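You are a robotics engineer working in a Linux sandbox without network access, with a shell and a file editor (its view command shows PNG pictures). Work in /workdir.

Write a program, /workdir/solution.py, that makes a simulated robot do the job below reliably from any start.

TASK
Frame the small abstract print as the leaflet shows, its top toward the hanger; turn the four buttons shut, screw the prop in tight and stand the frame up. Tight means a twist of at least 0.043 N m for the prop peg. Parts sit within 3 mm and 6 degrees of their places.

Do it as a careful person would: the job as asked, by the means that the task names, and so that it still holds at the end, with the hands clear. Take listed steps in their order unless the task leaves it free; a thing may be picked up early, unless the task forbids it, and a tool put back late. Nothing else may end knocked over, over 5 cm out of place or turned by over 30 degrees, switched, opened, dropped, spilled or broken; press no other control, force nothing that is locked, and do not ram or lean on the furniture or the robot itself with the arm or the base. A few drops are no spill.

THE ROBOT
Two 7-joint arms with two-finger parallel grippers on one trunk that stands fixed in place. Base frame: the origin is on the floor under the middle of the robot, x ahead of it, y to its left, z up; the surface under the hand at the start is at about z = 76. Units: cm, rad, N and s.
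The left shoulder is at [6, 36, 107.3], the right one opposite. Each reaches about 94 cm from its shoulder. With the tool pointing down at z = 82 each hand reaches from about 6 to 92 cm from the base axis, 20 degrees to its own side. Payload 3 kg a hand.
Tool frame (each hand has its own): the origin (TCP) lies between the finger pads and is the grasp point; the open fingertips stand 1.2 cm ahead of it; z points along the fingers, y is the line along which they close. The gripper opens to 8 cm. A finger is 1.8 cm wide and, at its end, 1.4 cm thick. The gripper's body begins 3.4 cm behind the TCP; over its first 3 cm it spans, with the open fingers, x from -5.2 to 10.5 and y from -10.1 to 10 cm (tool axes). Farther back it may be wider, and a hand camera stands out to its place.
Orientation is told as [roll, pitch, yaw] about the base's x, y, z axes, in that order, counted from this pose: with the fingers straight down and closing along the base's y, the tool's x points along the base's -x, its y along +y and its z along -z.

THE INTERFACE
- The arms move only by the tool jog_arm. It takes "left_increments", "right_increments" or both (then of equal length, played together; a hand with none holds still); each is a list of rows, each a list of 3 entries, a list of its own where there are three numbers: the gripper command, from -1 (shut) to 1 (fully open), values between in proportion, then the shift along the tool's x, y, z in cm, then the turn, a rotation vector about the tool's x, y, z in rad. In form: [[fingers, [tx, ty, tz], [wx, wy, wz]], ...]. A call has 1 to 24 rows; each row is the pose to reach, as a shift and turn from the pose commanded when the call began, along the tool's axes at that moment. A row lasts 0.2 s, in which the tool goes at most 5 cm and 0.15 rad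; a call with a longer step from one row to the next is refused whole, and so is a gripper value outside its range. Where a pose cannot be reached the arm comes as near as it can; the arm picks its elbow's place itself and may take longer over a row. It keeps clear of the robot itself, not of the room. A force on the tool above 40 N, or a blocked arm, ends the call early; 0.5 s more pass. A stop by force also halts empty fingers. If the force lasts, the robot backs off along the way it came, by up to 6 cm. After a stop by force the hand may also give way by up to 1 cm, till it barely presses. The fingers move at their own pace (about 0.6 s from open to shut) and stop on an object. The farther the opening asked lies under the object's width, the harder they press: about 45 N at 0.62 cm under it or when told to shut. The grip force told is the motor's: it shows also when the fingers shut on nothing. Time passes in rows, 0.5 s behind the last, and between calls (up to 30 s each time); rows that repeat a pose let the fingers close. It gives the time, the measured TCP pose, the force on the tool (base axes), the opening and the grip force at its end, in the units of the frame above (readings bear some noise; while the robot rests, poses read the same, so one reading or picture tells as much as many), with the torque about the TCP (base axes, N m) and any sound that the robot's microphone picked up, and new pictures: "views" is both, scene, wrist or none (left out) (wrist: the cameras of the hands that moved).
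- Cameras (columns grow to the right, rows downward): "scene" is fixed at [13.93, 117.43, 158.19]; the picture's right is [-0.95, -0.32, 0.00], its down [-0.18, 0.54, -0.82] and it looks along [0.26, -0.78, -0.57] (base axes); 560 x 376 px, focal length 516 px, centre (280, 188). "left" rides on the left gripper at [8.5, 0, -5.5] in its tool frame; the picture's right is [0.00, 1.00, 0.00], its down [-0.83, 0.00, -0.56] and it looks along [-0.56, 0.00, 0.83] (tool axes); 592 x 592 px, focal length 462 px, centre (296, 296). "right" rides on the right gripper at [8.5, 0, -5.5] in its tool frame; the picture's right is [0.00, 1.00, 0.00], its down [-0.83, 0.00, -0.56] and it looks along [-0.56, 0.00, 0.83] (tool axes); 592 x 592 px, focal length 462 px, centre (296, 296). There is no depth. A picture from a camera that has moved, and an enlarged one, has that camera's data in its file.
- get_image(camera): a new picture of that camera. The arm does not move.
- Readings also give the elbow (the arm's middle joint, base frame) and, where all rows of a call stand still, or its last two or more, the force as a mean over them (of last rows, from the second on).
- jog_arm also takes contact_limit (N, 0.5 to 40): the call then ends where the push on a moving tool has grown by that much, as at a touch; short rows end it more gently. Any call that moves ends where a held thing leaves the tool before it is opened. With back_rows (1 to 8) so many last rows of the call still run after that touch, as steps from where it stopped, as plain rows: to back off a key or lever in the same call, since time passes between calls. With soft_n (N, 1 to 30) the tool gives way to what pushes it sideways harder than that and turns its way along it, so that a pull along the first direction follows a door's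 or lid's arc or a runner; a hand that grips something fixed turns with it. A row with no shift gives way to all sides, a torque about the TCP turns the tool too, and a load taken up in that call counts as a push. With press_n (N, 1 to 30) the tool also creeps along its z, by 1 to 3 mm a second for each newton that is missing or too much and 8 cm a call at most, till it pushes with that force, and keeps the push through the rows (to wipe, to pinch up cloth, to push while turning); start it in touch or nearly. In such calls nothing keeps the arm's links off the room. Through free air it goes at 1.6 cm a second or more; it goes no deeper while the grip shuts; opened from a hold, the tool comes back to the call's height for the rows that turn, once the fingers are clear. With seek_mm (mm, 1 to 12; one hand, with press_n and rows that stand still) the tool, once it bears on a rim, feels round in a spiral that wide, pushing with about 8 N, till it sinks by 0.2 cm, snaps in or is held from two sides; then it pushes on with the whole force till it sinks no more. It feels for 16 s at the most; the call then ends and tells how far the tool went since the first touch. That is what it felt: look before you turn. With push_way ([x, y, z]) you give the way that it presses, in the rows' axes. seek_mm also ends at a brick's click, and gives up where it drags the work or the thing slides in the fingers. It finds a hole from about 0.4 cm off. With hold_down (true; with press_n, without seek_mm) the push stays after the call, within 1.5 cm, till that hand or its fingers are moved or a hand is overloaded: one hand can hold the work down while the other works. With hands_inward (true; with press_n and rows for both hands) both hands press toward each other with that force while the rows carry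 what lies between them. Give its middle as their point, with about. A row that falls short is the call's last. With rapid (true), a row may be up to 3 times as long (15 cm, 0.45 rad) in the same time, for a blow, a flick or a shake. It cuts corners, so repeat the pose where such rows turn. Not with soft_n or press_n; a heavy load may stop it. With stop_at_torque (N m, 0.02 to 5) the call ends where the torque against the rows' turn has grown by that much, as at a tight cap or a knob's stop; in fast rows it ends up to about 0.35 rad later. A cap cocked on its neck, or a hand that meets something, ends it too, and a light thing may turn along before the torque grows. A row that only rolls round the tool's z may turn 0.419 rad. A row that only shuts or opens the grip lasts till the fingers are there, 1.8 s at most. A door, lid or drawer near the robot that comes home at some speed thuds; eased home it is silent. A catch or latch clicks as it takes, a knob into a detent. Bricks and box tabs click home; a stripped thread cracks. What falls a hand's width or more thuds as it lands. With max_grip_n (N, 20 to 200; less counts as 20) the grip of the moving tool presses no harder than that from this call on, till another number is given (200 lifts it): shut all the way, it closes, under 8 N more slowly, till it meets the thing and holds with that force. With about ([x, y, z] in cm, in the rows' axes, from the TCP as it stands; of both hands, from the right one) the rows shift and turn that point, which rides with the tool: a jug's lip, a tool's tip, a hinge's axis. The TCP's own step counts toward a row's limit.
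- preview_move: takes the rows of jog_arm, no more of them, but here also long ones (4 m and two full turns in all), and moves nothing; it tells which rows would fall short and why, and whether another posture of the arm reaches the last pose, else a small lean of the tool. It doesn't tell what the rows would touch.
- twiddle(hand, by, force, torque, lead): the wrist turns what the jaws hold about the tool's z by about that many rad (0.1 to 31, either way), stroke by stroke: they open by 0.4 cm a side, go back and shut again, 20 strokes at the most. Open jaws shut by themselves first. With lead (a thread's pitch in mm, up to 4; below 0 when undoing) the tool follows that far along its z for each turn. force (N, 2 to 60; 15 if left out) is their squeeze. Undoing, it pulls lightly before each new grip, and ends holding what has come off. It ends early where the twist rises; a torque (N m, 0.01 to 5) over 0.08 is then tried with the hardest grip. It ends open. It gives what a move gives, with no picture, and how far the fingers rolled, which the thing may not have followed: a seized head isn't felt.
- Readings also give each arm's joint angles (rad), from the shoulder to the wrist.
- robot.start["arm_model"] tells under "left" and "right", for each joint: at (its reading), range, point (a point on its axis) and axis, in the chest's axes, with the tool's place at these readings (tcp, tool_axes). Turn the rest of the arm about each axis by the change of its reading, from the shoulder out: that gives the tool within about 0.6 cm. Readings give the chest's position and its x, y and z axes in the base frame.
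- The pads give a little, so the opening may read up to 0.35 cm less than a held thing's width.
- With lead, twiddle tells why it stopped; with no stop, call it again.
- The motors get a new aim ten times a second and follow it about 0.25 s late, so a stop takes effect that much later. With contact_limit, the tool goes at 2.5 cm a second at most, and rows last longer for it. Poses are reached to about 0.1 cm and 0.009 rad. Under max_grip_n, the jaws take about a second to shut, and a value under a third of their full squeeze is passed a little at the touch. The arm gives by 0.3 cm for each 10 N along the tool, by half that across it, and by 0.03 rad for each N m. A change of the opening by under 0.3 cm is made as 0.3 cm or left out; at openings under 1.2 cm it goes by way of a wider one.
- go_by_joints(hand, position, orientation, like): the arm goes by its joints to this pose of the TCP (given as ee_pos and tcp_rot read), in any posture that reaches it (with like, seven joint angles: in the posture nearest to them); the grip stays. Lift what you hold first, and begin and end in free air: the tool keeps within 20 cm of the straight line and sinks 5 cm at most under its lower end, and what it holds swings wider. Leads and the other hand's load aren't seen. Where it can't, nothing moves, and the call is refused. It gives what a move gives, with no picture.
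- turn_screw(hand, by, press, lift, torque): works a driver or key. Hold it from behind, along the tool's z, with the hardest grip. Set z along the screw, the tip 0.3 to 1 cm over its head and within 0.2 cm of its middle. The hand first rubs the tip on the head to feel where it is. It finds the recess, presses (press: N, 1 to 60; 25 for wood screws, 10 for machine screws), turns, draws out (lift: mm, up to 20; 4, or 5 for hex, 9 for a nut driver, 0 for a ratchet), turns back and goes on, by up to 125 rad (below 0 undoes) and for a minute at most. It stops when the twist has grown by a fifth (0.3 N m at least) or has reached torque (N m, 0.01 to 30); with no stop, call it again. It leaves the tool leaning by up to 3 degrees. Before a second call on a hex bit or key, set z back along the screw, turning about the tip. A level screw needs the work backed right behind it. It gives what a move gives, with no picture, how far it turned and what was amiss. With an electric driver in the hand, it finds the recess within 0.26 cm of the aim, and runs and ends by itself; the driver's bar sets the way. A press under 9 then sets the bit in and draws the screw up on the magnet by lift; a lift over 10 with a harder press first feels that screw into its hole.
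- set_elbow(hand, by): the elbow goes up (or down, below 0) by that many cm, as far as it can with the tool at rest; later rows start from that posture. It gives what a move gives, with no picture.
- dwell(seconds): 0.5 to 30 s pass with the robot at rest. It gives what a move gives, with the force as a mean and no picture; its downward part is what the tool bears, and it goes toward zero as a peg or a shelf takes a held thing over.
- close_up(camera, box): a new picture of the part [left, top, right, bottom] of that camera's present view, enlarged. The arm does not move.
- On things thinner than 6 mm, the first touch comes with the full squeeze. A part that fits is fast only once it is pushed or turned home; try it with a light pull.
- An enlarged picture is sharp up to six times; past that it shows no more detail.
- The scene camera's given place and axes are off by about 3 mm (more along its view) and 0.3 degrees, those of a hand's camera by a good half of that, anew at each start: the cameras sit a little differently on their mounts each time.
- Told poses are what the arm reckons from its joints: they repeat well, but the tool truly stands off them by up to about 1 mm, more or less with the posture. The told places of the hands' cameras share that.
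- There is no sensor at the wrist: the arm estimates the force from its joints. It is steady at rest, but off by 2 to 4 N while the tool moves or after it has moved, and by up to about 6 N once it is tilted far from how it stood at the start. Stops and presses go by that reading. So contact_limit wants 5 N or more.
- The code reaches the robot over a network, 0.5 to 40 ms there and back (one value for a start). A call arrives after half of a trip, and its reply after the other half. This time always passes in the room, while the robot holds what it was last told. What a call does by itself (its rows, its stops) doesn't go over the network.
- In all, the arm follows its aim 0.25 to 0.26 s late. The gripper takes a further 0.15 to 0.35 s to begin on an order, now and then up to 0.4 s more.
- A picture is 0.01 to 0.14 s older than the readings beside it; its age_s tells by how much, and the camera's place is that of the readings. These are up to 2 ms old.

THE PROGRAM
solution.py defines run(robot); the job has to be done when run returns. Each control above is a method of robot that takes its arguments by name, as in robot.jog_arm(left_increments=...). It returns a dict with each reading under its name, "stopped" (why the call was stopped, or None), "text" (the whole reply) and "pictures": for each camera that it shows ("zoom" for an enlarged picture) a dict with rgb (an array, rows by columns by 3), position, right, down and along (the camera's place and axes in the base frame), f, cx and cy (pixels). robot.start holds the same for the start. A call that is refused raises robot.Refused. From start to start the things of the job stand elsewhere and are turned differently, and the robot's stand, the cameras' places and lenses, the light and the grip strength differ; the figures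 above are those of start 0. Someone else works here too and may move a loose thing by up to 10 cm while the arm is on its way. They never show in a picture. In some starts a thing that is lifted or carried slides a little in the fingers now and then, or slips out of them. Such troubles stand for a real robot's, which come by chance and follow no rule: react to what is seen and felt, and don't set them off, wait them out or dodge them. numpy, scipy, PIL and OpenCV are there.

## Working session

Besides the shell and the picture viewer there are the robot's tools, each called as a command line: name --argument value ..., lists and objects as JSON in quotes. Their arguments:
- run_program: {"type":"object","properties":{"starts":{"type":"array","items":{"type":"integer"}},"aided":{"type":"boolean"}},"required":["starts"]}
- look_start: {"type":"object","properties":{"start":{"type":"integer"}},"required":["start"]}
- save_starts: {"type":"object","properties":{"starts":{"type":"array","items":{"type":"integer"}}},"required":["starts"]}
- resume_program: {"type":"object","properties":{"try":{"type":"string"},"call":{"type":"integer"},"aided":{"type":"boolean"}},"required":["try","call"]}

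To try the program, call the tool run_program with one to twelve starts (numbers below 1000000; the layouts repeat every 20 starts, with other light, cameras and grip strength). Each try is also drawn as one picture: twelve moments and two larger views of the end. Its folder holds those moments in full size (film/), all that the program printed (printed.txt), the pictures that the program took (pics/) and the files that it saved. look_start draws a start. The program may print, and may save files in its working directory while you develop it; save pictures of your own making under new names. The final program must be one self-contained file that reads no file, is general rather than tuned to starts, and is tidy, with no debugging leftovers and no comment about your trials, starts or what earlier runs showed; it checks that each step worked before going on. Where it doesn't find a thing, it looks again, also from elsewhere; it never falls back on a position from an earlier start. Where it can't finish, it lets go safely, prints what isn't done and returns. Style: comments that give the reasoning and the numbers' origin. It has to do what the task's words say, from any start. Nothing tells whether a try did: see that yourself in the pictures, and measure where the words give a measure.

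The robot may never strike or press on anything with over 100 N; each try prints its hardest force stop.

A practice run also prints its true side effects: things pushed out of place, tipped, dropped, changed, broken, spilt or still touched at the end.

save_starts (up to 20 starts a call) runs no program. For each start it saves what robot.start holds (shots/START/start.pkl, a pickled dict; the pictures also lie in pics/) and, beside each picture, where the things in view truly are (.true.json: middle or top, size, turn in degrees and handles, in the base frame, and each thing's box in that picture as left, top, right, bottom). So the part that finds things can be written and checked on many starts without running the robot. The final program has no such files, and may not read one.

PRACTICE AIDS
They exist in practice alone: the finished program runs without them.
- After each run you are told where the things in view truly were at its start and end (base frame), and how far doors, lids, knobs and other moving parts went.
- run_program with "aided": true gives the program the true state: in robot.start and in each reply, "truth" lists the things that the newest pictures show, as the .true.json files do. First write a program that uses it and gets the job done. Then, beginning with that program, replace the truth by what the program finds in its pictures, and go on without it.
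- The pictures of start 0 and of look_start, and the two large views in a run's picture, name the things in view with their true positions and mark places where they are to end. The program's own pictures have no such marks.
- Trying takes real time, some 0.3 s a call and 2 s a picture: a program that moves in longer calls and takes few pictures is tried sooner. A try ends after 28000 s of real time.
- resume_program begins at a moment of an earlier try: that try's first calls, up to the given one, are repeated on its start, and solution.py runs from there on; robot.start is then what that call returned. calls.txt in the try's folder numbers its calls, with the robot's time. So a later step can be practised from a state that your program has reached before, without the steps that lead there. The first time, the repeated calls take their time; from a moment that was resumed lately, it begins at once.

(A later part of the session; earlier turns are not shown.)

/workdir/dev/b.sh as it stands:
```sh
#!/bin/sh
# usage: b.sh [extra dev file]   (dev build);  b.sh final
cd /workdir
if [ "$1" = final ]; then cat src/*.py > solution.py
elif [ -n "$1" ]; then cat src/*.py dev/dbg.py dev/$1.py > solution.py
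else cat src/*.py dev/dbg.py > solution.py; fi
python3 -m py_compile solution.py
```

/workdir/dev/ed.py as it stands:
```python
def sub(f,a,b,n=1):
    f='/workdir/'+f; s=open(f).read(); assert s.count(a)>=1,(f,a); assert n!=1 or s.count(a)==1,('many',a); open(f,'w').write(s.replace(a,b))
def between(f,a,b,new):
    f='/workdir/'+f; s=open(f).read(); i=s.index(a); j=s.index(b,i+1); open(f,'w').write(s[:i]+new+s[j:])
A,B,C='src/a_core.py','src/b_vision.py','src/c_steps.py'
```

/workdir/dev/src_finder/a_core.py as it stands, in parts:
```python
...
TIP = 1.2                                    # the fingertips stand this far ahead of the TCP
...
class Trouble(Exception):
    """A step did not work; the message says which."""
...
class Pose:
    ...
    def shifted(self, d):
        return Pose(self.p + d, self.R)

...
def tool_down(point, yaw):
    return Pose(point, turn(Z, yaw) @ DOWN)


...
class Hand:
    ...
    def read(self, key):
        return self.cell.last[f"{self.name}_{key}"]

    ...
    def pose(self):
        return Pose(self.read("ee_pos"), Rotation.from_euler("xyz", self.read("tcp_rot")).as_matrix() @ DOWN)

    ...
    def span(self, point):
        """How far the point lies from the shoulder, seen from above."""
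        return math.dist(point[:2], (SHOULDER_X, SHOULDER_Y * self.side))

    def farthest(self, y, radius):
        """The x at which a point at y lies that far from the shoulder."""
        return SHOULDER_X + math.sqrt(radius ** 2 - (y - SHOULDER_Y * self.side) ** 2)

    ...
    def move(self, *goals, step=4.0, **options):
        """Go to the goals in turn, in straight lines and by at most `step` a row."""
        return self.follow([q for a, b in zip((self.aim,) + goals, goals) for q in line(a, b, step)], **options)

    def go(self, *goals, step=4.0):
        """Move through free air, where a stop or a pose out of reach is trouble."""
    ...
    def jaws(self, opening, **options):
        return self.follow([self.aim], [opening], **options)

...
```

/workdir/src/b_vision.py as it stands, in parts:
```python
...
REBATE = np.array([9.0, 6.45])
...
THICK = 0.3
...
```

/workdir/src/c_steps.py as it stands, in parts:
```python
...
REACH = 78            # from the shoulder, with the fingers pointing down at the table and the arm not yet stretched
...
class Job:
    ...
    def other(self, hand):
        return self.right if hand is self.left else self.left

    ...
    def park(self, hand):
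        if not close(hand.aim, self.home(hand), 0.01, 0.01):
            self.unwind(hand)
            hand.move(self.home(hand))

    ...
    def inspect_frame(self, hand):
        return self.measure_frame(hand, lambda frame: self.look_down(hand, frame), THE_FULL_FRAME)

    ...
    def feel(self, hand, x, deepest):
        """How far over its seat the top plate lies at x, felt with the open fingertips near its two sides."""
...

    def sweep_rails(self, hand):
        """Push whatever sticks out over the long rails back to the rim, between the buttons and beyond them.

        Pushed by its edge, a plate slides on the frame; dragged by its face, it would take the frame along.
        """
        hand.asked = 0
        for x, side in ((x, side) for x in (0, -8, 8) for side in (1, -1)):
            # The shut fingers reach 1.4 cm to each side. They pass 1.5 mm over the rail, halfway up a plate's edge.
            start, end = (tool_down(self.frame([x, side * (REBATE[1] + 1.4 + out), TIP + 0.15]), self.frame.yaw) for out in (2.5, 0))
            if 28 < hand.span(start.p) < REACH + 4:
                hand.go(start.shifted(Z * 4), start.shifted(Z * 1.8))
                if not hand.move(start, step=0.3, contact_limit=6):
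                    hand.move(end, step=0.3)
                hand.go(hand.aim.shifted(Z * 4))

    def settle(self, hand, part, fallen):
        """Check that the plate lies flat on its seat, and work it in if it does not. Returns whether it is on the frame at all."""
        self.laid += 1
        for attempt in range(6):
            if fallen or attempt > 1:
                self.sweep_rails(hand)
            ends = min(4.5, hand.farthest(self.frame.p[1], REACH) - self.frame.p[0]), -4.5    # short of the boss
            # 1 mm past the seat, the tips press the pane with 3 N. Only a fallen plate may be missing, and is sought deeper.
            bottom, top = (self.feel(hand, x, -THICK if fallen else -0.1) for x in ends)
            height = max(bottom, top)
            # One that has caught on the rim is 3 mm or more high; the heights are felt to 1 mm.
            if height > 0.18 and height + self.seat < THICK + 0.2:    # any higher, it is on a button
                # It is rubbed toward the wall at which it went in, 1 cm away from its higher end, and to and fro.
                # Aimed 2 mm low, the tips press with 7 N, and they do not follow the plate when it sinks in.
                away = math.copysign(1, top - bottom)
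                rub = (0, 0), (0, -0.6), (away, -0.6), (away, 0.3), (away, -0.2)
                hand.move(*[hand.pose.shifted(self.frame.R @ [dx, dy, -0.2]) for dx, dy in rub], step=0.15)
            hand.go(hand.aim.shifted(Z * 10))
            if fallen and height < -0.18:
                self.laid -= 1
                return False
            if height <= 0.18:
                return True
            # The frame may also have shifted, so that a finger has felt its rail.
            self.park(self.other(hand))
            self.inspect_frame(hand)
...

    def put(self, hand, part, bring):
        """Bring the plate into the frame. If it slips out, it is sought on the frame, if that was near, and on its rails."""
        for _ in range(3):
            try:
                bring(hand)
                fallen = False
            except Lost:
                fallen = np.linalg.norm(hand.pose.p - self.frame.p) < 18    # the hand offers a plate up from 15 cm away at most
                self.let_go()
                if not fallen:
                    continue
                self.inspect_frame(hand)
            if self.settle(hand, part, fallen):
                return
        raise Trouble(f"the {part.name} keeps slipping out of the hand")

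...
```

```bash
cd /workdir && sed -n 150,225p runs/087_start140/log.txt | cut -c1-200; sed -n 232,256p runs/087_start149/log.txt | cut -c1-200
```

```text
      T pane [58.2, 14.2, 78.9] -82.0 5 [78.2, 79.7]
102 l jog _drop<offer_up [58.48 16.5  90.85] F [ 1.8  0.  -2.1] w 1.26 q [-0.0, 0.3, 0.2, 2.2, 1.1, 0.9, -0.7] 
104 l jog _drop<offer_up [58.48 16.5  90.84] F [ 1.9  0.1 -2.1] w 0.0 q [-0.0, 0.3, 0.2, 2.2, 1.1, 0.9, -0.7] 
106 r jog let_go<put [ 58.35  -2.61 106.04] F [-2.7  0.4 -2.2] w 8.0 q [0.1, 0.2, 0.3, 2.1, 1.4, 1.0, 1.0] 
107 r jog unwind<park [ 34.96 -35.88 116.76] F [-0.8 -1.4  0.5] w 8.0 q [-0.1, -0.7, 0.0, 2.4, 0.0, 1.7, -0.0] 
108 r go_ unwind<park [ 34.99 -35.99 116.68] F [-0.8 -0.9  0. ] w 8.0 q [-0.1, -0.7, 0.1, 2.4, 0.0, 1.7, -0.1] 
109 r jog park<let_go [ 34.92 -50.06 116.72] F [-0.4  0.4 -0.6] w 8.0 q [-0.2, -0.6, -0.1, 2.4, -0.1, 1.6, -0.3] 
110 l jog let_go<put [ 58.52  16.54 106.01] F [ 1.2  0.8 -1.7] w 0.0 q [-0.1, 0.0, 0.2, 2.2, 1.0, 1.1, -0.4] 
111 l jog unwind<park [ 34.96  12.06 116.68] F [ 0.7 -0.5  0.2] w 0.0 q [0.0, -0.5, 0.5, 2.2, 0.3, 1.6, 0.4] 
112 l go_ unwind<park [ 34.98  12.02 116.69] F [ 0.1 -0.4 -0.2] w 0.0 q [0.0, -0.5, 0.5, 2.2, 0.3, 1.6, 0.4] 
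113 l jog park<let_go [ 34.85  50.05 116.63] F [-1.4 -1.7  0.4] w 0.0 q [-0.2, -0.6, -0.1, 2.4, -0.1, 1.6, -0.3] 
114 l jog look_down<measure [ 57.52  14.03 104.62] F [-0.2  1.2 -1.8] w 0.0 q [0.1, 0.3, 0.3, 1.7, 0.1, 1.5, 0.4] 
116 pic left look_down<measure<measure_frame
    fit full_frame_edges [58.49 13.8  78.2 ] 0.11 d [ 0.21 -0.13  0.  ] [ 0.  -0.   0.4] [0.25 1.   1.   1.  ]
117 l jog sweep_rails<_sw2 [58.51 24.14 81.31] F [-1.   1.2  1.1] w 0.0 q [0.0, 0.4, 0.2, 2.3, -0.1, 0.5, 0.3] 
118 l jog sweep_rails<_sw2 [58.52 24.14 79.56] F [0.4 0.8 1.1] w 0.0 q [0.1, 0.5, 0.1, 2.2, -0.2, 0.4, 0.3] 
      T pane [58.0, 13.8, 78.5] -85.0 1 [78.2, 78.7]
119 l jog sweep_rails<_sw2 [58.47 21.6  79.61] F [-0.2  1.5  0.4] w 0.0 q [0.1, 0.5, 0.2, 2.2, -0.2, 0.4, 0.4] 
120 l jog sweep_rails<_sw2 [58.5  21.69 83.52] F [-0.3  0.5 -0.2] w 0.0 q [0.1, 0.4, 0.2, 2.2, -0.1, 0.5, 0.4] 
121 l jog sweep_rails<_sw2 [58.47  3.36 81.35] F [ 1.2 -1.3 -0.1] w 0.0 q [0.3, 0.6, 0.2, 1.9, -0.2, 0.6, 0.7] 
122 l jog sweep_rails<_sw2 [58.54  3.45 79.58] F [-0.4 -0.4  0.7] w 0.0 q [0.4, 0.6, 0.2, 1.9, -0.2, 0.6, 0.7] 
123 l jog sweep_rails<_sw2 [58.5   5.9  79.56] F [ 0.3 -1.  -0.1] w 0.0 q [0.3, 0.6, 0.2, 2.0, -0.2, 0.6, 0.7] 
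124 l jog sweep_rails<_sw2 [58.49  5.97 83.49] F [-0.3 -1.1 -1.4] w 0.0 q [0.3, 0.5, 0.2, 2.0, -0.2, 0.6, 0.6] 
125 l jog sweep_rails<_sw2 [50.44 24.16 81.41] F [-0.4  0.4  0. ] w 0.0 q [0.1, 0.3, 0.2, 2.5, -0.1, 0.3, 0.4] 
126 l jog sweep_rails<_sw2 [50.44 24.13 79.58] F [-0.4  0.3  0.1] w 0.0 q [0.1, 0.3, 0.2, 2.5, -0.2, 0.3, 0.4] 
      T frame [58.7, 12.9, 77.1] 92.0 0 [76.0, 78.3]
      T pane [58.2, 13.0, 78.5] -83.0 1 [78.2, 78.7]
127 l jog sweep_rails<_sw2 [50.45 21.6  79.54] F [1.6 1.7 0.6] w 0.0 q [0.1, 0.3, 0.2, 2.5, -0.2, 0.3, 0.4] 
128 l jog sweep_rails<_sw2 [50.45 21.69 83.53] F [-1.8 -0.7 -1.7] w 0.0 q [0.1, 0.2, 0.2, 2.5, -0.1, 0.4, 0.4] 
129 l jog sweep_rails<_sw2 [50.49  3.41 81.38] F [0.7 0.3 0. ] w 0.0 q [0.4, 0.5, 0.2, 2.2, -0.2, 0.5, 0.8] 
130 l jog sweep_rails<_sw2 [50.53  3.45 79.52] F [ 0.7 -0.5  1.5] w 0.0 q [0.4, 0.5, 0.2, 2.2, -0.2, 0.5, 0.8] 
      T pane [58.7, 13.4, 77.8] -87.0 7 [77.0, 78.7]
131 l jog sweep_rails<_sw2 [50.47  5.95 79.58] F [-0.5 -2.2  0.3] w 0.0 q [0.4, 0.5, 0.2, 2.2, -0.2, 0.4, 0.7] 
132 l jog sweep_rails<_sw2 [50.45  5.96 83.46] F [ 0.1 -1.  -1.3] w 0.0 q [0.3, 0.4, 0.2, 2.3, -0.2, 0.5, 0.7] 
133 l jog sweep_rails<_sw2 [66.45 24.19 81.37] F [ 0.1  0.  -0.2] w 0.0 q [0.0, 0.6, 0.2, 2.0, -0.2, 0.6, 0.3] 
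134 l jog sweep_rails<_sw2 [66.44 24.16 79.55] F [-0.4 -1.   1. ] w 0.0 q [0.0, 0.6, 0.2, 1.9, -0.2, 0.6, 0.3] 
135 l jog sweep_rails<_sw2 [66.44 21.67 79.52] F [-0.1  0.8  0.6] w 0.0 q [0.1, 0.6, 0.2, 1.9, -0.2, 0.6, 0.3] 
136 l jog sweep_rails<_sw2 [66.49 21.67 83.48] F [-1.2 -1.  -0.3] w 0.0 q [0.1, 0.6, 0.2, 1.9, -0.2, 0.7, 0.3] 
137 l jog sweep_rails<_sw2 [66.54  3.39 81.36] F [-0.4  0.7  0.3] w 0.0 q [0.3, 0.8, 0.2, 1.6, -0.2, 0.8, 0.6] 
138 l jog sweep_rails<_sw2 [66.51  3.49 79.52] F [0.6 0.8 1.9] w 0.0 q [0.3, 0.8, 0.2, 1.6, -0.2, 0.7, 0.6] 
      T frame [58.3, 14.2, 77.1] 96.0 0 [76.0, 78.3]
      T pane [58.3, 14.7, 77.8] -84.0 7 [77.0, 78.7]
139 l jog sweep_rails<_sw2 [66.53  5.96 79.57] F [-0.7 -2.3 -0.2] w 0.0 q [0.3, 0.8, 0.2, 1.7, -0.2, 0.7, 0.6] 
140 l jog sweep_rails<_sw2 [66.47  5.98 83.52] F [ 0.  -0.6 -1.9] w 0.0 q [0.3, 0.7, 0.2, 1.7, -0.2, 0.8, 0.6] 
141 l jog feel<<genexpr> [62.99 13.8  81.19] F [-1.  -0.3  0.6] w 7.58 q [0.2, 0.6, 0.2, 2.0, -0.2, 0.6, 0.5] 
142 l jog feel<<genexpr> [63.01 13.76 79.64] F [-0.5 -0.6  1.8] w 7.58 q [0.2, 0.6, 0.2, 2.0, -0.2, 0.6, 0.5] stopped in row 12 (left hand): the force on the tool changed by as much as was asked; the 
    feel 1.19
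143 l jog feel<<genexpr> [53.88 13.81 81.16] F [-0.5  0.1  0.7] w 7.58 q [0.2, 0.4, 0.2, 2.3, -0.2, 0.4, 0.6] 
144 l jog feel<<genexpr> [53.98 13.78 79.77] F [ 0.9 -1.4  0.6] w 7.57 q [0.2, 0.5, 0.2, 2.3, -0.2, 0.4, 0.6] stopped in row 10 (left hand): the force on the tool changed by as much as was asked; the 
    feel 1.32
      T pane [58.3, 14.3, 77.1] -84.0 0 [77.0, 77.3]
145 l jog settle<put [54.96 13.62 79.54] F [-0.8  1.   0.8] w 7.58 q [0.2, 0.5, 0.2, 2.2, -0.2, 0.4, 0.6] 
146 l jog settle<put [54.95 13.76 89.56] F [ 0.8  1.3 -0.6] w 7.58 q [0.2, 0.2, 0.3, 2.3, -0.1, 0.6, 0.5] 
148 l jog look_down<measure [ 57.47  13.8  104.64] F [-0.8 -0.7 -0.9] w 7.58 q [0.1, 0.3, 0.3, 1.7, 0.1, 1.5, 0.4] 
150 pic left look_down<measure<measure_frame
    fit full_frame_edges [58.28 14.22 78.2 ] 6.29 d [-0.2   0.42  0.  ] [-0.   -0.    6.19] [1. 1. 1. 1.]
151 l jog sweep_rails<_sw2 [57.18 24.51 81.35] F [-1.6 -0.9  0.2] w 0.0 q [0.1, 0.4, 0.1, 2.3, -0.1, 0.4, 0.4] 
152 r jog let_go [ 34.96 -49.99 116.65] F [-2.1 -1.1  1. ] w 8.0 q [-0.2, -0.6, -0.1, 2.4, -0.2, 1.6, -0.3] 
153 r jog unwind<park [ 35.01 -35.97 116.61] F [ 1.5 -1.7 -0.8] w 8.0 q [-0.1, -0.7, 0.1, 2.4, 0.0, 1.7, -0.1] 
154 r go_ unwind<park [ 34.99 -35.99 116.64] F [ 0.8 -1.6 -1.5] w 8.0 q [-0.1, -0.7, 0.1, 2.4, 0.0, 1.7, -0.1] 
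155 r jog park<let_go [ 34.93 -50.03 116.62] F [-1.2 -1.8  0.6] w 8.0 q [-0.2, -0.6, -0.1, 2.4, -0.2, 1.6, -0.3] 
156 l jog let_go [ 57.14  24.46 106.01] F [ 0.4  0.  -0.2] w 0.0 q [0.1, -0.1, 0.2, 2.2, 0.0, 1.0, 0.3] 
157 l jog unwind<park [ 34.89  11.91 116.67] F [ 0.4 -1.1 -0.9] w 0.0 q [0.3, -0.5, 0.3, 2.3, 0.2, 1.6, 0.5] 
158 l go_ unwind<park [ 34.96  12.01 116.64] F [ 1.  -0.6 -2.4] w 0.0 q [0.0, -0.5, 0.5, 2.2, 0.3, 1.6, 0.4] 
159 l jog park<let_go [ 34.96  49.99 116.7 ] F [ 0.5  0.  -0.4] w 0.0 q [-0.2, -0.6, -0.1, 2.4, -0.1, 1.6, -0.3] 
160 l jog unwind<pick_by_edge [ 34.94  12.09 116.66] F [-0.8 -0.3 -1.2] w 0.0 q [0.0, -0.5, 0.5, 2.2, 0.3, 1.6, 0.4] 
161 l go_ unwind<pick_by_edge [ 34.94  12.09 116.66] F [-0.9 -0.3 -1.2] w 0.0 q [0.0, -0.5, 0.5, 2.2, 0.3, 1.6, 0.4] 
162 l jog look_down<measure [ 41.1   41.08 106.13] F [-0.5 -0.3 -1. ] w 0.0 q [-0.3, -0.5, 0.3, 2.5, -0.2, 1.3, 0.1] 
164 pic left look_down<measure<measure_plate
    fit cool_edges [47.61 50.47 78.9 ] 4.50 d [-0.44 -0.21 -0.  ] [-0.    0.    4.23] [0.   0.   0.38 0.  ]
165 l jog find<measure [ 35.18  50.63 120.91] F [ 2.3 -0.3 -1.1] w 8.0 q [-0.3, -0.6, -0.1, 2.3, -0.1, 1.7, -0.4] 
167 pic left find<measure<measure_plate
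    fit cool_edges [48.02 44.95 78.95] 0.20 d [0.85 0.31 0.05] [-0.08 -0.04 -6.07] [0.33 0.17 0.   0.75]
    fit cool_edges [47.89 44.99 79.33] 0.14 d [ 0.72  0.36 -0.17] [-0.03  0.03 -6.13] [0.33 0.17 0.   0.75]
    fit cool_edges [48.17 44.9  78.53] 0.24 d [0.99 0.25 0.23] [-0.14 -0.1  -6.03] [0.33 0.17 0.   0.88]
168 l jog find<measure [ 31.76  50.63 119.71] F [-1.   0.3  0.6] w 8.0 q [-0.3, -0.6, -0.1, 2.3, -0.2, 1.8, -0.4] 
172 l jog sweep_rails<_sw2 [78.23 15.26 81.31] F [1.5 0.4 0.9] w 0.0 q [0.1, 1.0, 0.3, 1.2, -0.3, 0.9, 0.4] 
173 l jog sweep_rails<_sw2 [78.2  15.27 79.55] F [0.3 0.8 0.7] w 0.0 q [0.1, 1.0, 0.3, 1.2, -0.3, 0.9, 0.4] 
      T mount [78.7, 5.0, 77.9] -88.0 4 [77.3, 78.5]
174 l jog sweep_rails<_sw2 [78.28 12.72 79.54] F [ 1.8  1.5 -0.9] w 0.0 q [0.1, 1.1, 0.3, 1.2, -0.3, 0.9, 0.5] 
175 l jog sweep_rails<_sw2 [78.3  12.73 83.58] F [ 0.6  0.5 -0.7] w 0.0 q [0.1, 1.0, 0.3, 1.2, -0.3, 1.0, 0.5] 
176 l jog sweep_rails<_sw2 [70.21 14.98 81.39] F [ 0.3  0.4 -0.2] w 0.0 q [0.1, 0.8, 0.3, 1.7, -0.3, 0.7, 0.5] 
177 l jog sweep_rails<_sw2 [70.29 15.   79.57] F [ 0.   1.8 -0.8] w 0.0 q [0.1, 0.8, 0.3, 1.7, -0.3, 0.7, 0.5] 
      T frame [78.7, 4.3, 77.1] 94.0 0 [76.0, 78.3]
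      T pane [78.8, 4.4, 77.1] -87.0 0 [77.0, 77.3]
      T mount [78.8, 4.4, 77.9] -86.0 4 [77.3, 78.5]
178 l jog sweep_rails<_sw2 [70.28 12.53 79.56] F [0.7 2.6 1.1] w 0.0 q [0.1, 0.8, 0.3, 1.6, -0.3, 0.7, 0.5] 
179 l jog sweep_rails<_sw2 [70.34 12.52 83.48] F [ 1.2  1.3 -1.1] w 0.0 q [0.1, 0.7, 0.3, 1.6, -0.3, 0.8, 0.5] 
180 l jog sweep_rails<_sw2 [70.88 -5.68 81.3 ] F [ 0.5  0.5 -1.3] w 0.0 q [0.4, 1.1, 0.3, 1.1, -0.3, 1.0, 0.7] 
      T print [66.4, -13.0, 80.7] -87.0 23 [78.1, 83.3]
181 l jog sweep_rails<_sw2 [70.88 -5.67 79.54] F [1.1 0.3 1.4] w 0.0 q [0.4, 1.1, 0.3, 1.1, -0.3, 1.0, 0.7] 
      T print [66.7, -11.3, 79.2] -83.0 8 [78.0, 80.3]
182 l jog sweep_rails<_sw2 [70.83 -3.22 79.51] F [ 0.5  1.6 -0.4] w 0.0 q [0.4, 1.0, 0.3, 1.2, -0.3, 0.9, 0.7] 
      T print [66.7, -11.3, 78.7] -83.0 0 [78.6, 78.9]
183 l jog sweep_rails<_sw2 [70.75 -3.17 83.52] F [ 1.7  1.7 -1.4] w 0.0 q [0.4, 1.0, 0.3, 1.2, -0.3, 1.0, 0.7] 
184 l jog feel<<genexpr> [77.5   4.91 81.17] F [ 1.2  1.1 -1. ] w 7.64 q [0.3, 1.1, 0.2, 1.0, -0.3, 1.0, 0.5] 
185 l jog feel<<genexpr> [77.53  4.86 79.58] F [0.2 0.  1.8] w 7.64 q [0.3, 1.2, 0.2, 1.0, -0.3, 1.0, 0.5] stopped in row 12 (left hand): the force on the tool changed by as much as was asked; the com
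    feel 0.83
186 l jog feel<<genexpr> [74.01  4.79 81.2 ] F [-0.2  1.  -0.5] w 7.64 q [0.3, 1.0, 0.3, 1.3, -0.3, 0.9, 0.6] 
187 l jog feel<<genexpr> [74.02  4.76 79.55] F [1.4 1.4 0.2] w 7.66 q [0.3, 1.0, 0.2, 1.2, -0.3, 0.9, 0.6] stopped in row 12 (left hand): the force on the tool changed by as much as was asked; the com
    feel 0.80
```

```bash
cd /workdir && cat > /tmp/e.py <<'EOF'
exec(open('/workdir/dev/ed.py').read())
between(C,'    def sweep_rails(self, hand):','    def put(self, hand, part, bring):','''    def sweep_rails(self, hand):
        """Push whatever sticks out over the long rails back to the rim.

        Pushed by its edge, a plate slides on the frame; dragged by its face, it would take the frame along.
        """
        hand.jaws(0)
        # These places keep the fingers 5 mm clear of the open buttons, whose tabs all point anticlockwise.
        for x, side in ((x, side) for x in (0, 7.6, -3) for side in (1, -1)):
            # The shut fingers reach 1.4 cm to each side. They pass 1.5 mm over the rail, halfway up a plate's edge.
            start, end = (tool_down(self.frame([side * x, side * (REBATE[1] + 1.4 + out), TIP + 0.15]), self.frame.yaw) for out in (2, 0))
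            if 28 < hand.span(start.p) < REACH + 4:
                hand.go(start.shifted(Z * 4), start.shifted(Z * 1.8))
                if not hand.move(start, step=0.3, contact_limit=6):
                    hand.move(end, step=0.3)
                hand.go(hand.aim.shifted(Z * 4))
        self.inspect_frame(hand)

    def settle(self, hand, part, fallen):
        """Check that the plate lies flat on its seat, and work it in if it does not. Returns whether it is on the frame at all."""
        self.laid += 1
        for attempt in range(6):
            if fallen or attempt > 1:
                self.sweep_rails(hand)
            ends = min(4.5, hand.farthest(self.frame.p[1], REACH) - self.frame.p[0]), -4.5    # short of the boss
            # 1 mm past the seat, the tips press the pane with 3 N. Only a fallen plate may be missing, and is sought deeper.
            bottom, top = (self.feel(hand, x, -THICK if fallen else -0.1) for x in ends)
            height = max(bottom, top)
            # One that has caught on the rim is 3 mm or more high; the heights are felt to 1 mm.
            if height > 0.18 and height + self.seat < THICK + 0.2:    # any higher, it is on a button
                # It is rubbed toward the wall at which it went in, 1 cm away from its higher end, and to and fro.
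                # Aimed 2 mm low, the tips press with 7 N, and they do not follow the plate when it sinks in.
                away = math.copysign(1, top - bottom)
                rub = (0, 0), (0, -0.6), (away, -0.6), (away, 0.3), (away, -0.2)
                hand.move(*[hand.pose.shifted(self.frame.R @ [dx, dy, -0.2]) for dx, dy in rub], step=0.15)
            hand.go(hand.aim.shifted(Z * 10))
            if fallen and height < -0.2:
                self.laid -= 1
                return False
            if height <= 0.18:
                return True
            fallen = False    # it has been felt, so it is there
            # The frame may also have shifted, so that a finger has felt its rail.
            self.park(self.other(hand))
            self.inspect_frame(hand)
        raise Trouble(f"the {part.name} does not lie flat in the frame")

''')
EOF
python3 /tmp/e.py && dev/b.sh
```

```text
(no output)
```

run_program --starts '[109,140,149,123]' --aided true

```text
start 109: the program ran to its end; ended at 374 s after 223 calls; force stops 0; side effects: fr print on the floor; picture: runs/088_start109/film.png
truly, at the start (base frame, cm): small photo frame middle [74.2, 5.7, 77.1], turned 87.0 degrees; small pane middle [66.0, 40.4, 78.7], turned -85.0 degrees; window mount middle [67.3, 24.5, 78.7], turned -85.0 degrees; small abstract print middle [66.5, -13.5, 78.7], turned -87.0 degrees; small backing board middle [67.4, -29.4, 79.2], turned 93.0 degrees; prop peg middle [79.6, -20.8, 80.7], turned -87.0 degrees; print board middle [69.4, -21.3, 77.6], turned -87.0 degrees; upper left turn button middle [69.3, -1.3, 78.6], turned to 0.0 degrees (shut 0.0, open 180.0); upper right turn button middle [68.0, 13.2, 78.6], turned to 0.0 degrees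 (shut 0.0, open 180.0); pane board middle [66.7, 32.5, 77.3], turned -85.0 degrees; lower left turn button middle [79.8, -1.8, 78.6], turned to 0.0 degrees (shut 0.0, open 180.0); checked cloth middle [89.8, -33.2, 76.6], its own corners [[96.4, -37.8, 76.5], [98.1, -40.6, 76.3], [98.7, -40.0, 76.1], [90.2, -32.1, 76.9]], 26% lying open; right table drawer middle [74.7, -38.3, 67.1], slid to 0.0 (shut 0.0, open 34.0); lower right turn button middle [78.5, 12.7, 78.6], turned to 0.0 degrees (shut 0.0, open 180.0); spray bottle trigger middle [82.4, 48.6, 98.5], turned to -0.0 degrees (shut 0.0, open 20.0); spray bottle middle [83.0, 45.0, 89.5], turned -80.0 degrees
truly, at the end (base frame, cm): 
truly, parts that move: upper left turn button turns from 0 (shut) to 180 (open) degrees: 0 at the start, 0 to 0 on the way, 0 at the end; upper right turn button turns from 0 (shut) to 180 (open) degrees: 0 at the start, 0 to 0 on the way, 0 at the end; lower left turn button turns from 0 (shut) to 180 (open) degrees: 0 at the start, 0 to 0 on the way, 0 at the end; right table drawer slides from 0 (shut) to 340 (open) mm: 0 at the start, 0 to 0 on the way, 0 at the end; lower right turn button turns from 0 (shut) to 180 (open) degrees: 0 at the start, 0 to 0 on the way, 0 at the end; spray bottle trigger turns from 0 (shut) to 20 (open) degrees: -0 at the start, -0 to -0 on the way, -0 at the end; left table drawer slides from 0 (shut) to 340 (open) mm: 0 at the start, 0 to 0 on the way, 0 at the end
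31 SHORT right [ 72.5  14.4 102.9] [ 68.8  11.7 104.1]  can: row 8 (row 8: the arm is stretched; short by 0.5 cm and 0.035 rad)']
186 STOP ['turn_over', 'bring_print'] stopped in row 4 (left hand): the held thing left the tool; the commanded pose i
210 SHORT left [ 52.  -25.  120.9] [ 53.  -16.2 121.8] can: row 2 (row 2: the arm is stretched; short by 2.8 cm and 0.052 rad)']
Stopped: the print is nowhere to be seen. Not done: the print, the backing, the buttons, the peg, standing the frame up.
draw(-0.1 0.7) pinch1.39 ih(0.1 -0.5)  dip-0.3 0.72 0.01 0.01 -0.00  -0.02 0.01 draw(-1.8 0.6) pinch1.40 [186 heard: thud]

start 140: the program ran to its end; ended at 760 s after 373 calls; force stops 0; side effects: none; picture: runs/088_start140/film.png
truly, at the start (base frame, cm): small photo frame middle [51.3, 15.6, 77.1], turned 83.0 degrees; small pane middle [48.0, 50.0, 78.7], turned -90.0 degrees; window mount middle [48.0, 34.0, 78.7], turned -90.0 degrees; small abstract print middle [45.9, -6.7, 78.7], turned -89.0 degrees; small backing board middle [46.1, -22.7, 79.2], turned 91.0 degrees; prop peg middle [58.8, -14.5, 80.7], turned -89.0 degrees; checked cloth middle [69.9, -23.2, 76.6], its own corners [[76.4, -27.8, 76.5], [78.1, -30.6, 76.3], [78.6, -30.0, 76.1], [70.2, -22.1, 77.0]], 26% lying open; print board middle [48.5, -14.7, 77.6], turned -89.0 degrees; sand abstract print middle [80.6, -8.3, 76.0], its own corners [[66.5, 3.1, 76.0], [65.2, -17.9, 76.0], [94.8, -19.7, 76.0], [96.1, 1.3, 76.0]], 100% lying open; kitten print middle [80.9, -8.2, 76.1], its own corners [[66.6, 3.1, 76.1], [65.5, -17.9, 76.1], [95.1, -19.4, 76.1], [96.2, 1.5, 76.1]], 100% lying open; rust abstract print middle [81.1, -8.1, 76.1], its own corners [[66.7, 3.1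, 76.1], [65.7, -17.9, 76.1], [95.4, -19.2, 76.1], [96.4, 1.8, 76.1]], 100% lying open; lower left turn button middle [56.4, 7.7, 78.6], turned to 0.0 degrees (shut 0.0, open 180.0); upper right turn button middle [45.7, 23.5, 78.6], turned to 0.0 degrees (shut 0.0, open 180.0); lower right turn button middle [56.1, 22.2, 78.6], turned to 0.0 degrees (shut 0.0, open 180.0); pane board middle [48.0, 42.0, 77.3], turned -90.0 degrees; upper left turn button middle [46.0, 8.9, 78.6], turned to 0.0 degrees (shut 0.0, open 180.0)
truly, at the end (base frame, cm): small photo frame middle [60.7, 13.5, 86.3], turned 90.0 degrees; small pane middle [60.7, 13.6, 86.2], turned -90.0 degrees; window mount middle [61.0, 13.6, 86.1], turned -90.0 degrees; small abstract print middle [61.3, 13.6, 86.0], turned -90.0 degrees; small backing board middle [62.1, 13.5, 85.9], turned 90.0 degrees; prop peg middle [63.7, 13.5, 77.7], turned -87.0 degrees; spray bottle trigger middle [62.4, 58.6, 98.5], turned to -0.0 degrees (shut 0.0, open 20.0); spray bottle middle [63.0, 55.0, 89.5], turned -80.0 degrees; pane board middle [48.0, 42.0, 77.3], turned -90.0 degrees
truly, parts that move: lower left turn button turns from 0 (shut) to 180 (open) degrees: 0 at the start, 0 to 89.1 on the way, 89.1 at the end; upper right turn button turns from 0 (shut) to 180 (open) degrees: 0 at the start, 0 to 91 on the way, 91 at the end; lower right turn button turns from 0 (shut) to 180 (open) degrees: 0 at the start, 0 to 89.2 on the way, 89.2 at the end; upper left turn button turns from 0 (shut) to 180 (open) degrees: 0 at the start, 0 to 89.1 on the way, 89.1 at the end; left table drawer slides from 0 (shut) to 340 (open) mm: 0 at the start, 0 to 0 on the way, 0 at the end; spray bottle trigger turns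 from 0 (shut) to 20 (open) degrees: -0 at the start, -0 to -0 on the way, -0 at the end; right table drawer slides from 0 (shut) to 340 (open) mm: 0 at the start, 0 to 0 on the way, 0 at the end
28 SHORT right [ 54.   15.9 103.9] [ 53.5  15.8 104.4]  can: row 6 (row 6: the arm is stretched; short by 0.6 cm and 0.017 rad)']
The print is framed and the frame stands.
draw(-0.0 0.7) pinch1.42  dip0.1 0.06 0.04  0.06 0.03 draw(-1.1 0.7) pinch1.46  dip0.2 0.05 0.03  0.01 0.01 b-1 b2 b4 b7 pm0.11 pm0.03 pm0.04 tilt 39/0.69 tilt 109/0.83

start 149: the program ran to its end; ended at 766 s after 379 calls; force stops 0; side effects: none; picture: runs/088_start149/film.png
truly, at the start (base frame, cm): small photo frame middle [74.2, 5.7, 77.1], turned 87.0 degrees; small pane middle [66.0, 40.4, 78.7], turned -85.0 degrees; window mount middle [67.3, 24.5, 78.7], turned -85.0 degrees; small abstract print middle [66.5, -13.5, 78.7], turned -87.0 degrees; small backing board middle [67.4, -29.4, 79.2], turned 93.0 degrees; prop peg middle [79.6, -20.8, 80.7], turned -87.0 degrees; pane board middle [66.7, 32.5, 77.3], turned -85.0 degrees; spray bottle trigger middle [82.4, 48.6, 98.5], turned to -0.0 degrees (shut 0.0, open 20.0); upper right turn button middle [68.0, 13.2, 78.6], turned to 0.0 degrees (shut 0.0, open 180.0); spray bottle middle [83.0, 45.0, 89.5], turned -80.0 degrees; print board middle [69.4, -21.3, 77.6], turned -87.0 degrees; lower right turn button middle [78.5, 12.7, 78.6], turned to 0.0 degrees (shut 0.0, open 180.0); dry-wipe marker middle [87.6, 34.6, 76.9], turned -108.0 degrees; upper left turn button middle [69.3, -1.3, 78.6], turned to 0.0 degrees (shut 0.0, open 180.0); left table drawer middle [74.7, 19.0, 67.1], slid to 0.0 (shut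 0.0, open 34.0); marker cap middle [92.5, 33.0, 76.9], turned -108.0 degrees
truly, at the end (base frame, cm): small photo frame middle [75.6, 3.5, 86.3], turned 90.0 degrees; small pane middle [75.5, 3.6, 86.2], turned -90.0 degrees; window mount middle [75.8, 3.6, 86.1], turned -90.0 degrees; small abstract print middle [76.1, 3.6, 86.0], turned -90.0 degrees; small backing board middle [76.9, 3.5, 86.0], turned 90.0 degrees; prop peg middle [78.5, 3.5, 77.7], turned -86.0 degrees
truly, parts that move: spray bottle trigger turns from 0 (shut) to 20 (open) degrees: -0 at the start, -0 to -0 on the way, -0 at the end; upper right turn button turns from 0 (shut) to 180 (open) degrees: 0 at the start, 0 to 91.8 on the way, 91.8 at the end; lower right turn button turns from 0 (shut) to 180 (open) degrees: 0 at the start, 0 to 92.1 on the way, 92.1 at the end; upper left turn button turns from 0 (shut) to 180 (open) degrees: 0 at the start, 0 to 89.7 on the way, 89.7 at the end; left table drawer slides from 0 (shut) to 340 (open) mm: 0 at the start, 0 to 0 on the way, 0 at the end; lower left turn button turns from 0 (shut) to 180 (open) degrees: 0 at the start, 0 to 89.9 on the way, 89.9 at the end; right table drawer slides from 0 (shut) to 340 (open) mm: 0 at the start, 0 to 0 on the way, 0 at the end
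31 SHORT right [ 72.8  14.8 102.9] [ 68.7  11.8 104.3]  can: row 8 (row 8: the arm is stretched; short by 0.9 cm and 0.07 rad)']
The print is framed and the frame stands.
draw(-0.1 0.7) pinch1.38  dip0.1 -0.04 -0.06  -0.09 -0.05 draw(-0.9 0.6) draw(-0.3 0.3) pinch1.44  dip-0.2 -0.06 -0.07  -0.01 -0.00 b-0 b1 b3 b2 pm0.02 pm0.01 tilt 38/0.92 tilt 109/0.72

start 123: the program ran to its end; ended at 768 s after 370 calls; force stops 0; side effects: none; picture: runs/088_start123/film.png
truly, at the start (base frame, cm): small photo frame middle [65.6, 4.6, 77.1], turned 91.0 degrees; small pane middle [57.3, 38.8, 78.7], turned -92.0 degrees; window mount middle [56.7, 22.8, 78.7], turned -92.0 degrees; small abstract print middle [57.2, -18.0, 78.7], turned -90.0 degrees; small backing board middle [57.3, -34.0, 79.2], turned 90.0 degrees; prop peg middle [69.9, -26.0, 80.7], turned -90.0 degrees; upper right turn button middle [58.9, 11.6, 78.6], turned to 0.0 degrees (shut 0.0, open 180.0); lower right turn button middle [69.4, 11.9, 78.6], turned to 0.0 degrees (shut 0.0, open 180.0); pane board middle [57.0, 30.8, 77.3], turned -92.0 degrees; spray bottle trigger middle [72.4, 48.6, 98.5], turned to -0.0 degrees (shut 0.0, open 20.0); print board middle [59.7, -25.9, 77.6], turned -90.0 degrees; upper left turn button middle [61.2, -2.7, 78.6], turned to 0.0 degrees (shut 0.0, open 180.0); spray bottle middle [73.0, 45.0, 89.5], turned -80.0 degrees; lower left turn button middle [71.7, -2.5, 78.6], turned to 0.0 degrees (shut 0.0, open 180.0); dry-wipe marker middle [77.6, 34.6, 76.9], turned -108.0 degrees; left table drawer middle [64.7, 19.0, 67.1], slid to 0.0 (shut 0.0, open 34.0)
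truly, at the end (base frame, cm): small photo frame middle [71.9, 0.3, 86.3], turned 90.0 degrees; small abstract print middle [72.4, 0.4, 86.0], turned -90.0 degrees; small backing board middle [73.2, 0.3, 85.9], turned 90.0 degrees; prop peg middle [74.8, 0.3, 77.7], turned -84.0 degrees; spray bottle trigger middle [72.4, 48.6, 98.5], turned to -0.0 degrees (shut 0.0, open 20.0)
truly, parts that move: upper right turn button turns from 0 (shut) to 180 (open) degrees: 0 at the start, 0 to 91.7 on the way, 91.7 at the end; lower right turn button turns from 0 (shut) to 180 (open) degrees: 0 at the start, 0 to 92.3 on the way, 92.3 at the end; spray bottle trigger turns from 0 (shut) to 20 (open) degrees: -0 at the start, -0 to -0 on the way, -0 at the end; upper left turn button turns from 0 (shut) to 180 (open) degrees: 0 at the start, 0 to 90.1 on the way, 90.1 at the end; lower left turn button turns from 0 (shut) to 180 (open) degrees: 0 at the start, 0 to 91.1 on the way, 91 at the end; left table drawer slides from 0 (shut) to 340 (open) mm: 0 at the start, 0 to 0 on the way, 0 at the end; right table drawer slides from 0 (shut) to 340 (open) mm: 0 at the start, 0 to 0 on the way, 0 at the end
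The print is framed and the frame stands.
draw(0.0 0.7) pinch1.41 ih(-0.0 -0.4)  dip0.0 0.05 0.05  0.06 0.04 draw(-1.2 0.7) pinch1.49  dip-0.1 0.04 0.03  0.00 0.00 b-0 b5 b6 b7 b6 pm0.01 pm0.04 tilt 37/0.71 tilt 109/0.83
```

```bash
cd /workdir && grep -n -E "^1(7[0-9]|8[0-9]) " -A3 runs/088_start109/log.txt | cut -c1-220 | grep -v "^--" | tail -60; grep -E "^ *18[0-9]" runs/088_start109/calls.txt | cut -c1-200
```

```text
256:170 l jog draw<pick_by_edge [ 64.65 -12.77  87.86] F [ 0.5 -0.2 -2. ] w 6.05 q [0.5, 0.9, 0.4, 1.2, -0.3, 1.1, 0.9] 
257:171 l jog unwind<pick_by_edge [ 34.96  12.03 116.6 ] F [-0.2 -0.9 -2.2] w 6.05 q [0.1, -0.5, 0.4, 2.3, 0.3, 1.6, 0.4] 
258:172 l go_ unwind<pick_by_edge [ 34.99  12.   116.65] F [-0.9 -0.4 -1.5] w 6.05 q [0.0, -0.5, 0.5, 2.2, 0.3, 1.6, 0.4] 
259:173 l jog look_down<measure [ 58.92  -6.49 105.72] F [0.2 0.6 0.8] w 6.05 q [0.2, 0.5, 0.6, 1.4, 0.0, 1.3, 0.6] 
260:175 pic left look_down<measure<measure_plate
261-    fit cool_edges [ 64.81 -13.    78.9 ] 3.33 d [ 0.21 -0.2  -0.  ] [-0.    0.   -0.03] [1. 1. 1. 1.]
262:176 l jog pinch_up<pick_by_edge [64.57 -7.73 97.01] F [-1.2  0.7  0.4] w 3.33 q [0.2, 0.8, 0.7, 1.3, -0.5, 1.2, -0.7] 
263:177 l go_ pinch_up<pick_by_edge [64.46 -6.04 89.49] F [ 0.9 -0.2 -0.1] w 3.33 q [-0.2, 0.8, 0.8, 1.8, -0.1, 0.4, -2.6] 
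264:178 l jog pinch_up<pick_by_edge [64.47 -6.05 81.63] F [-0.5 -0.1 -0.3] w 3.33 q [-0.1, 1.0, 0.8, 1.7, -0.2, 0.3, -2.6] 
265:179 l jog pinch_up<pick_by_edge [64.59 -7.67 79.04] F [0.1 0.5 0.6] w 3.33 q [-0.0, 1.1, 0.7, 1.7, -0.2, 0.3, -2.6] 
266:180 l jog pinch_up<pick_by_edge [64.63 -7.7  79.29] F [0.2 0.2 4.4] w 2.27 q [-0.1, 1.1, 0.7, 1.7, -0.2, 0.3, -2.6] 
267-      T print [65.0, -14.5, 82.3] -87.0 40 [78.0, 86.5]
268:181 l jog pinch_up<pick_by_edge [64.74 -9.79 86.21] F [-0.6  0.7 -1.7] w 0.24 q [-0.2, 1.1, 1.0, 1.7, -0.1, 0.2, -2.8] 
269-      T print [64.9, -14.4, 87.1] -87.0 42 [82.8, 91.5]
270:182 l jog pinch_up<pick_by_edge [64.64 -9.8  91.19] F [-1.  -1.1 -1.3] w 0.24 q [-0.3, 1.0, 1.0, 1.8, -0.1, 0.3, -2.7] 
271-      T print [64.7, -9.8, 95.6] 116.0 90 [89.2, 102.1]
272:183 l jog turn_over<bring_print [ 64.71  -9.83 102.03] F [-0.4 -0.7 -0.8] w 0.24 q [0.6, 0.7, 0.2, 1.2, -0.1, 1.3, -0.9] 
273-      T print [33.5, 12.0, 109.7] 180.0 90 [101.4, 118.0]
274:184 l jog unwind<turn_over [ 35.07  12.   116.56] F [ 1.5  0.2 -1.6] w 0.21 q [0.5, -0.5, 0.1, 2.3, 0.2, 1.5, 0.6] 
275:185 l go_ unwind<turn_over [ 34.99  11.99 116.67] F [ 0.7  0.4 -1.7] w 0.21 q [0.0, -0.5, 0.5, 2.2, 0.3, 1.6, 0.4] 
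276-    heard: thud
277:186 l jog turn_over<bring_print [ 47.02  12.98 112.37] F [-0.9 -0.3  0. ] w 0.0 q [-0.0, -0.3, 0.4, 2.2, 0.5, 1.2, 0.2] stopped in row 4 (left hand): the held thing left the tool; the commanded pose is now the measur
278:188 r jog let_go<put [ 35.01 -49.93 116.7 ] F [-0.4  1.5 -0.2] w 8.01 q [-0.2, -0.6, -0.1, 2.4, -0.2, 1.6, -0.3] 
279:189 r jog unwind<park [ 34.95 -36.02 116.65] F [ 0.1 -1.  -0.8] w 8.01 q [-0.1, -0.7, 0.1, 2.4, 0.0, 1.6, -0.0] 
280-190 r go_ unwind<park [ 35.03 -36.   116.65] F [ 0.  -1.  -0.9] w 8.01 q [-0.1, -0.7, 0.1, 2.4, 0.0, 1.6, -0.0] 
281-191 r jog park<let_go [ 34.96 -50.03 116.69] F [-0.8  1.4 -1. ] w 8.01 q [-0.2, -0.6, -0.1, 2.4, -0.2, 1.6, -0.3] 
282-192 l jog let_go<put [ 47.03  12.99 112.33] F [-0.2 -0.8 -0.7] w 0.0 q [-0.0, -0.3, 0.4, 2.2, 0.5, 1.2, 0.2] 
180 316.3 s jog_arm
181 320.8 s jog_arm
182 322.1 s jog_arm
183 325.3 s jog_arm
184 328.4 s jog_arm
185 330.0 s go_by_joints
186 331.1 s jog_arm
187 332.3 s dwell
188 333.0 s jog_arm
189 334.4 s jog_arm
```

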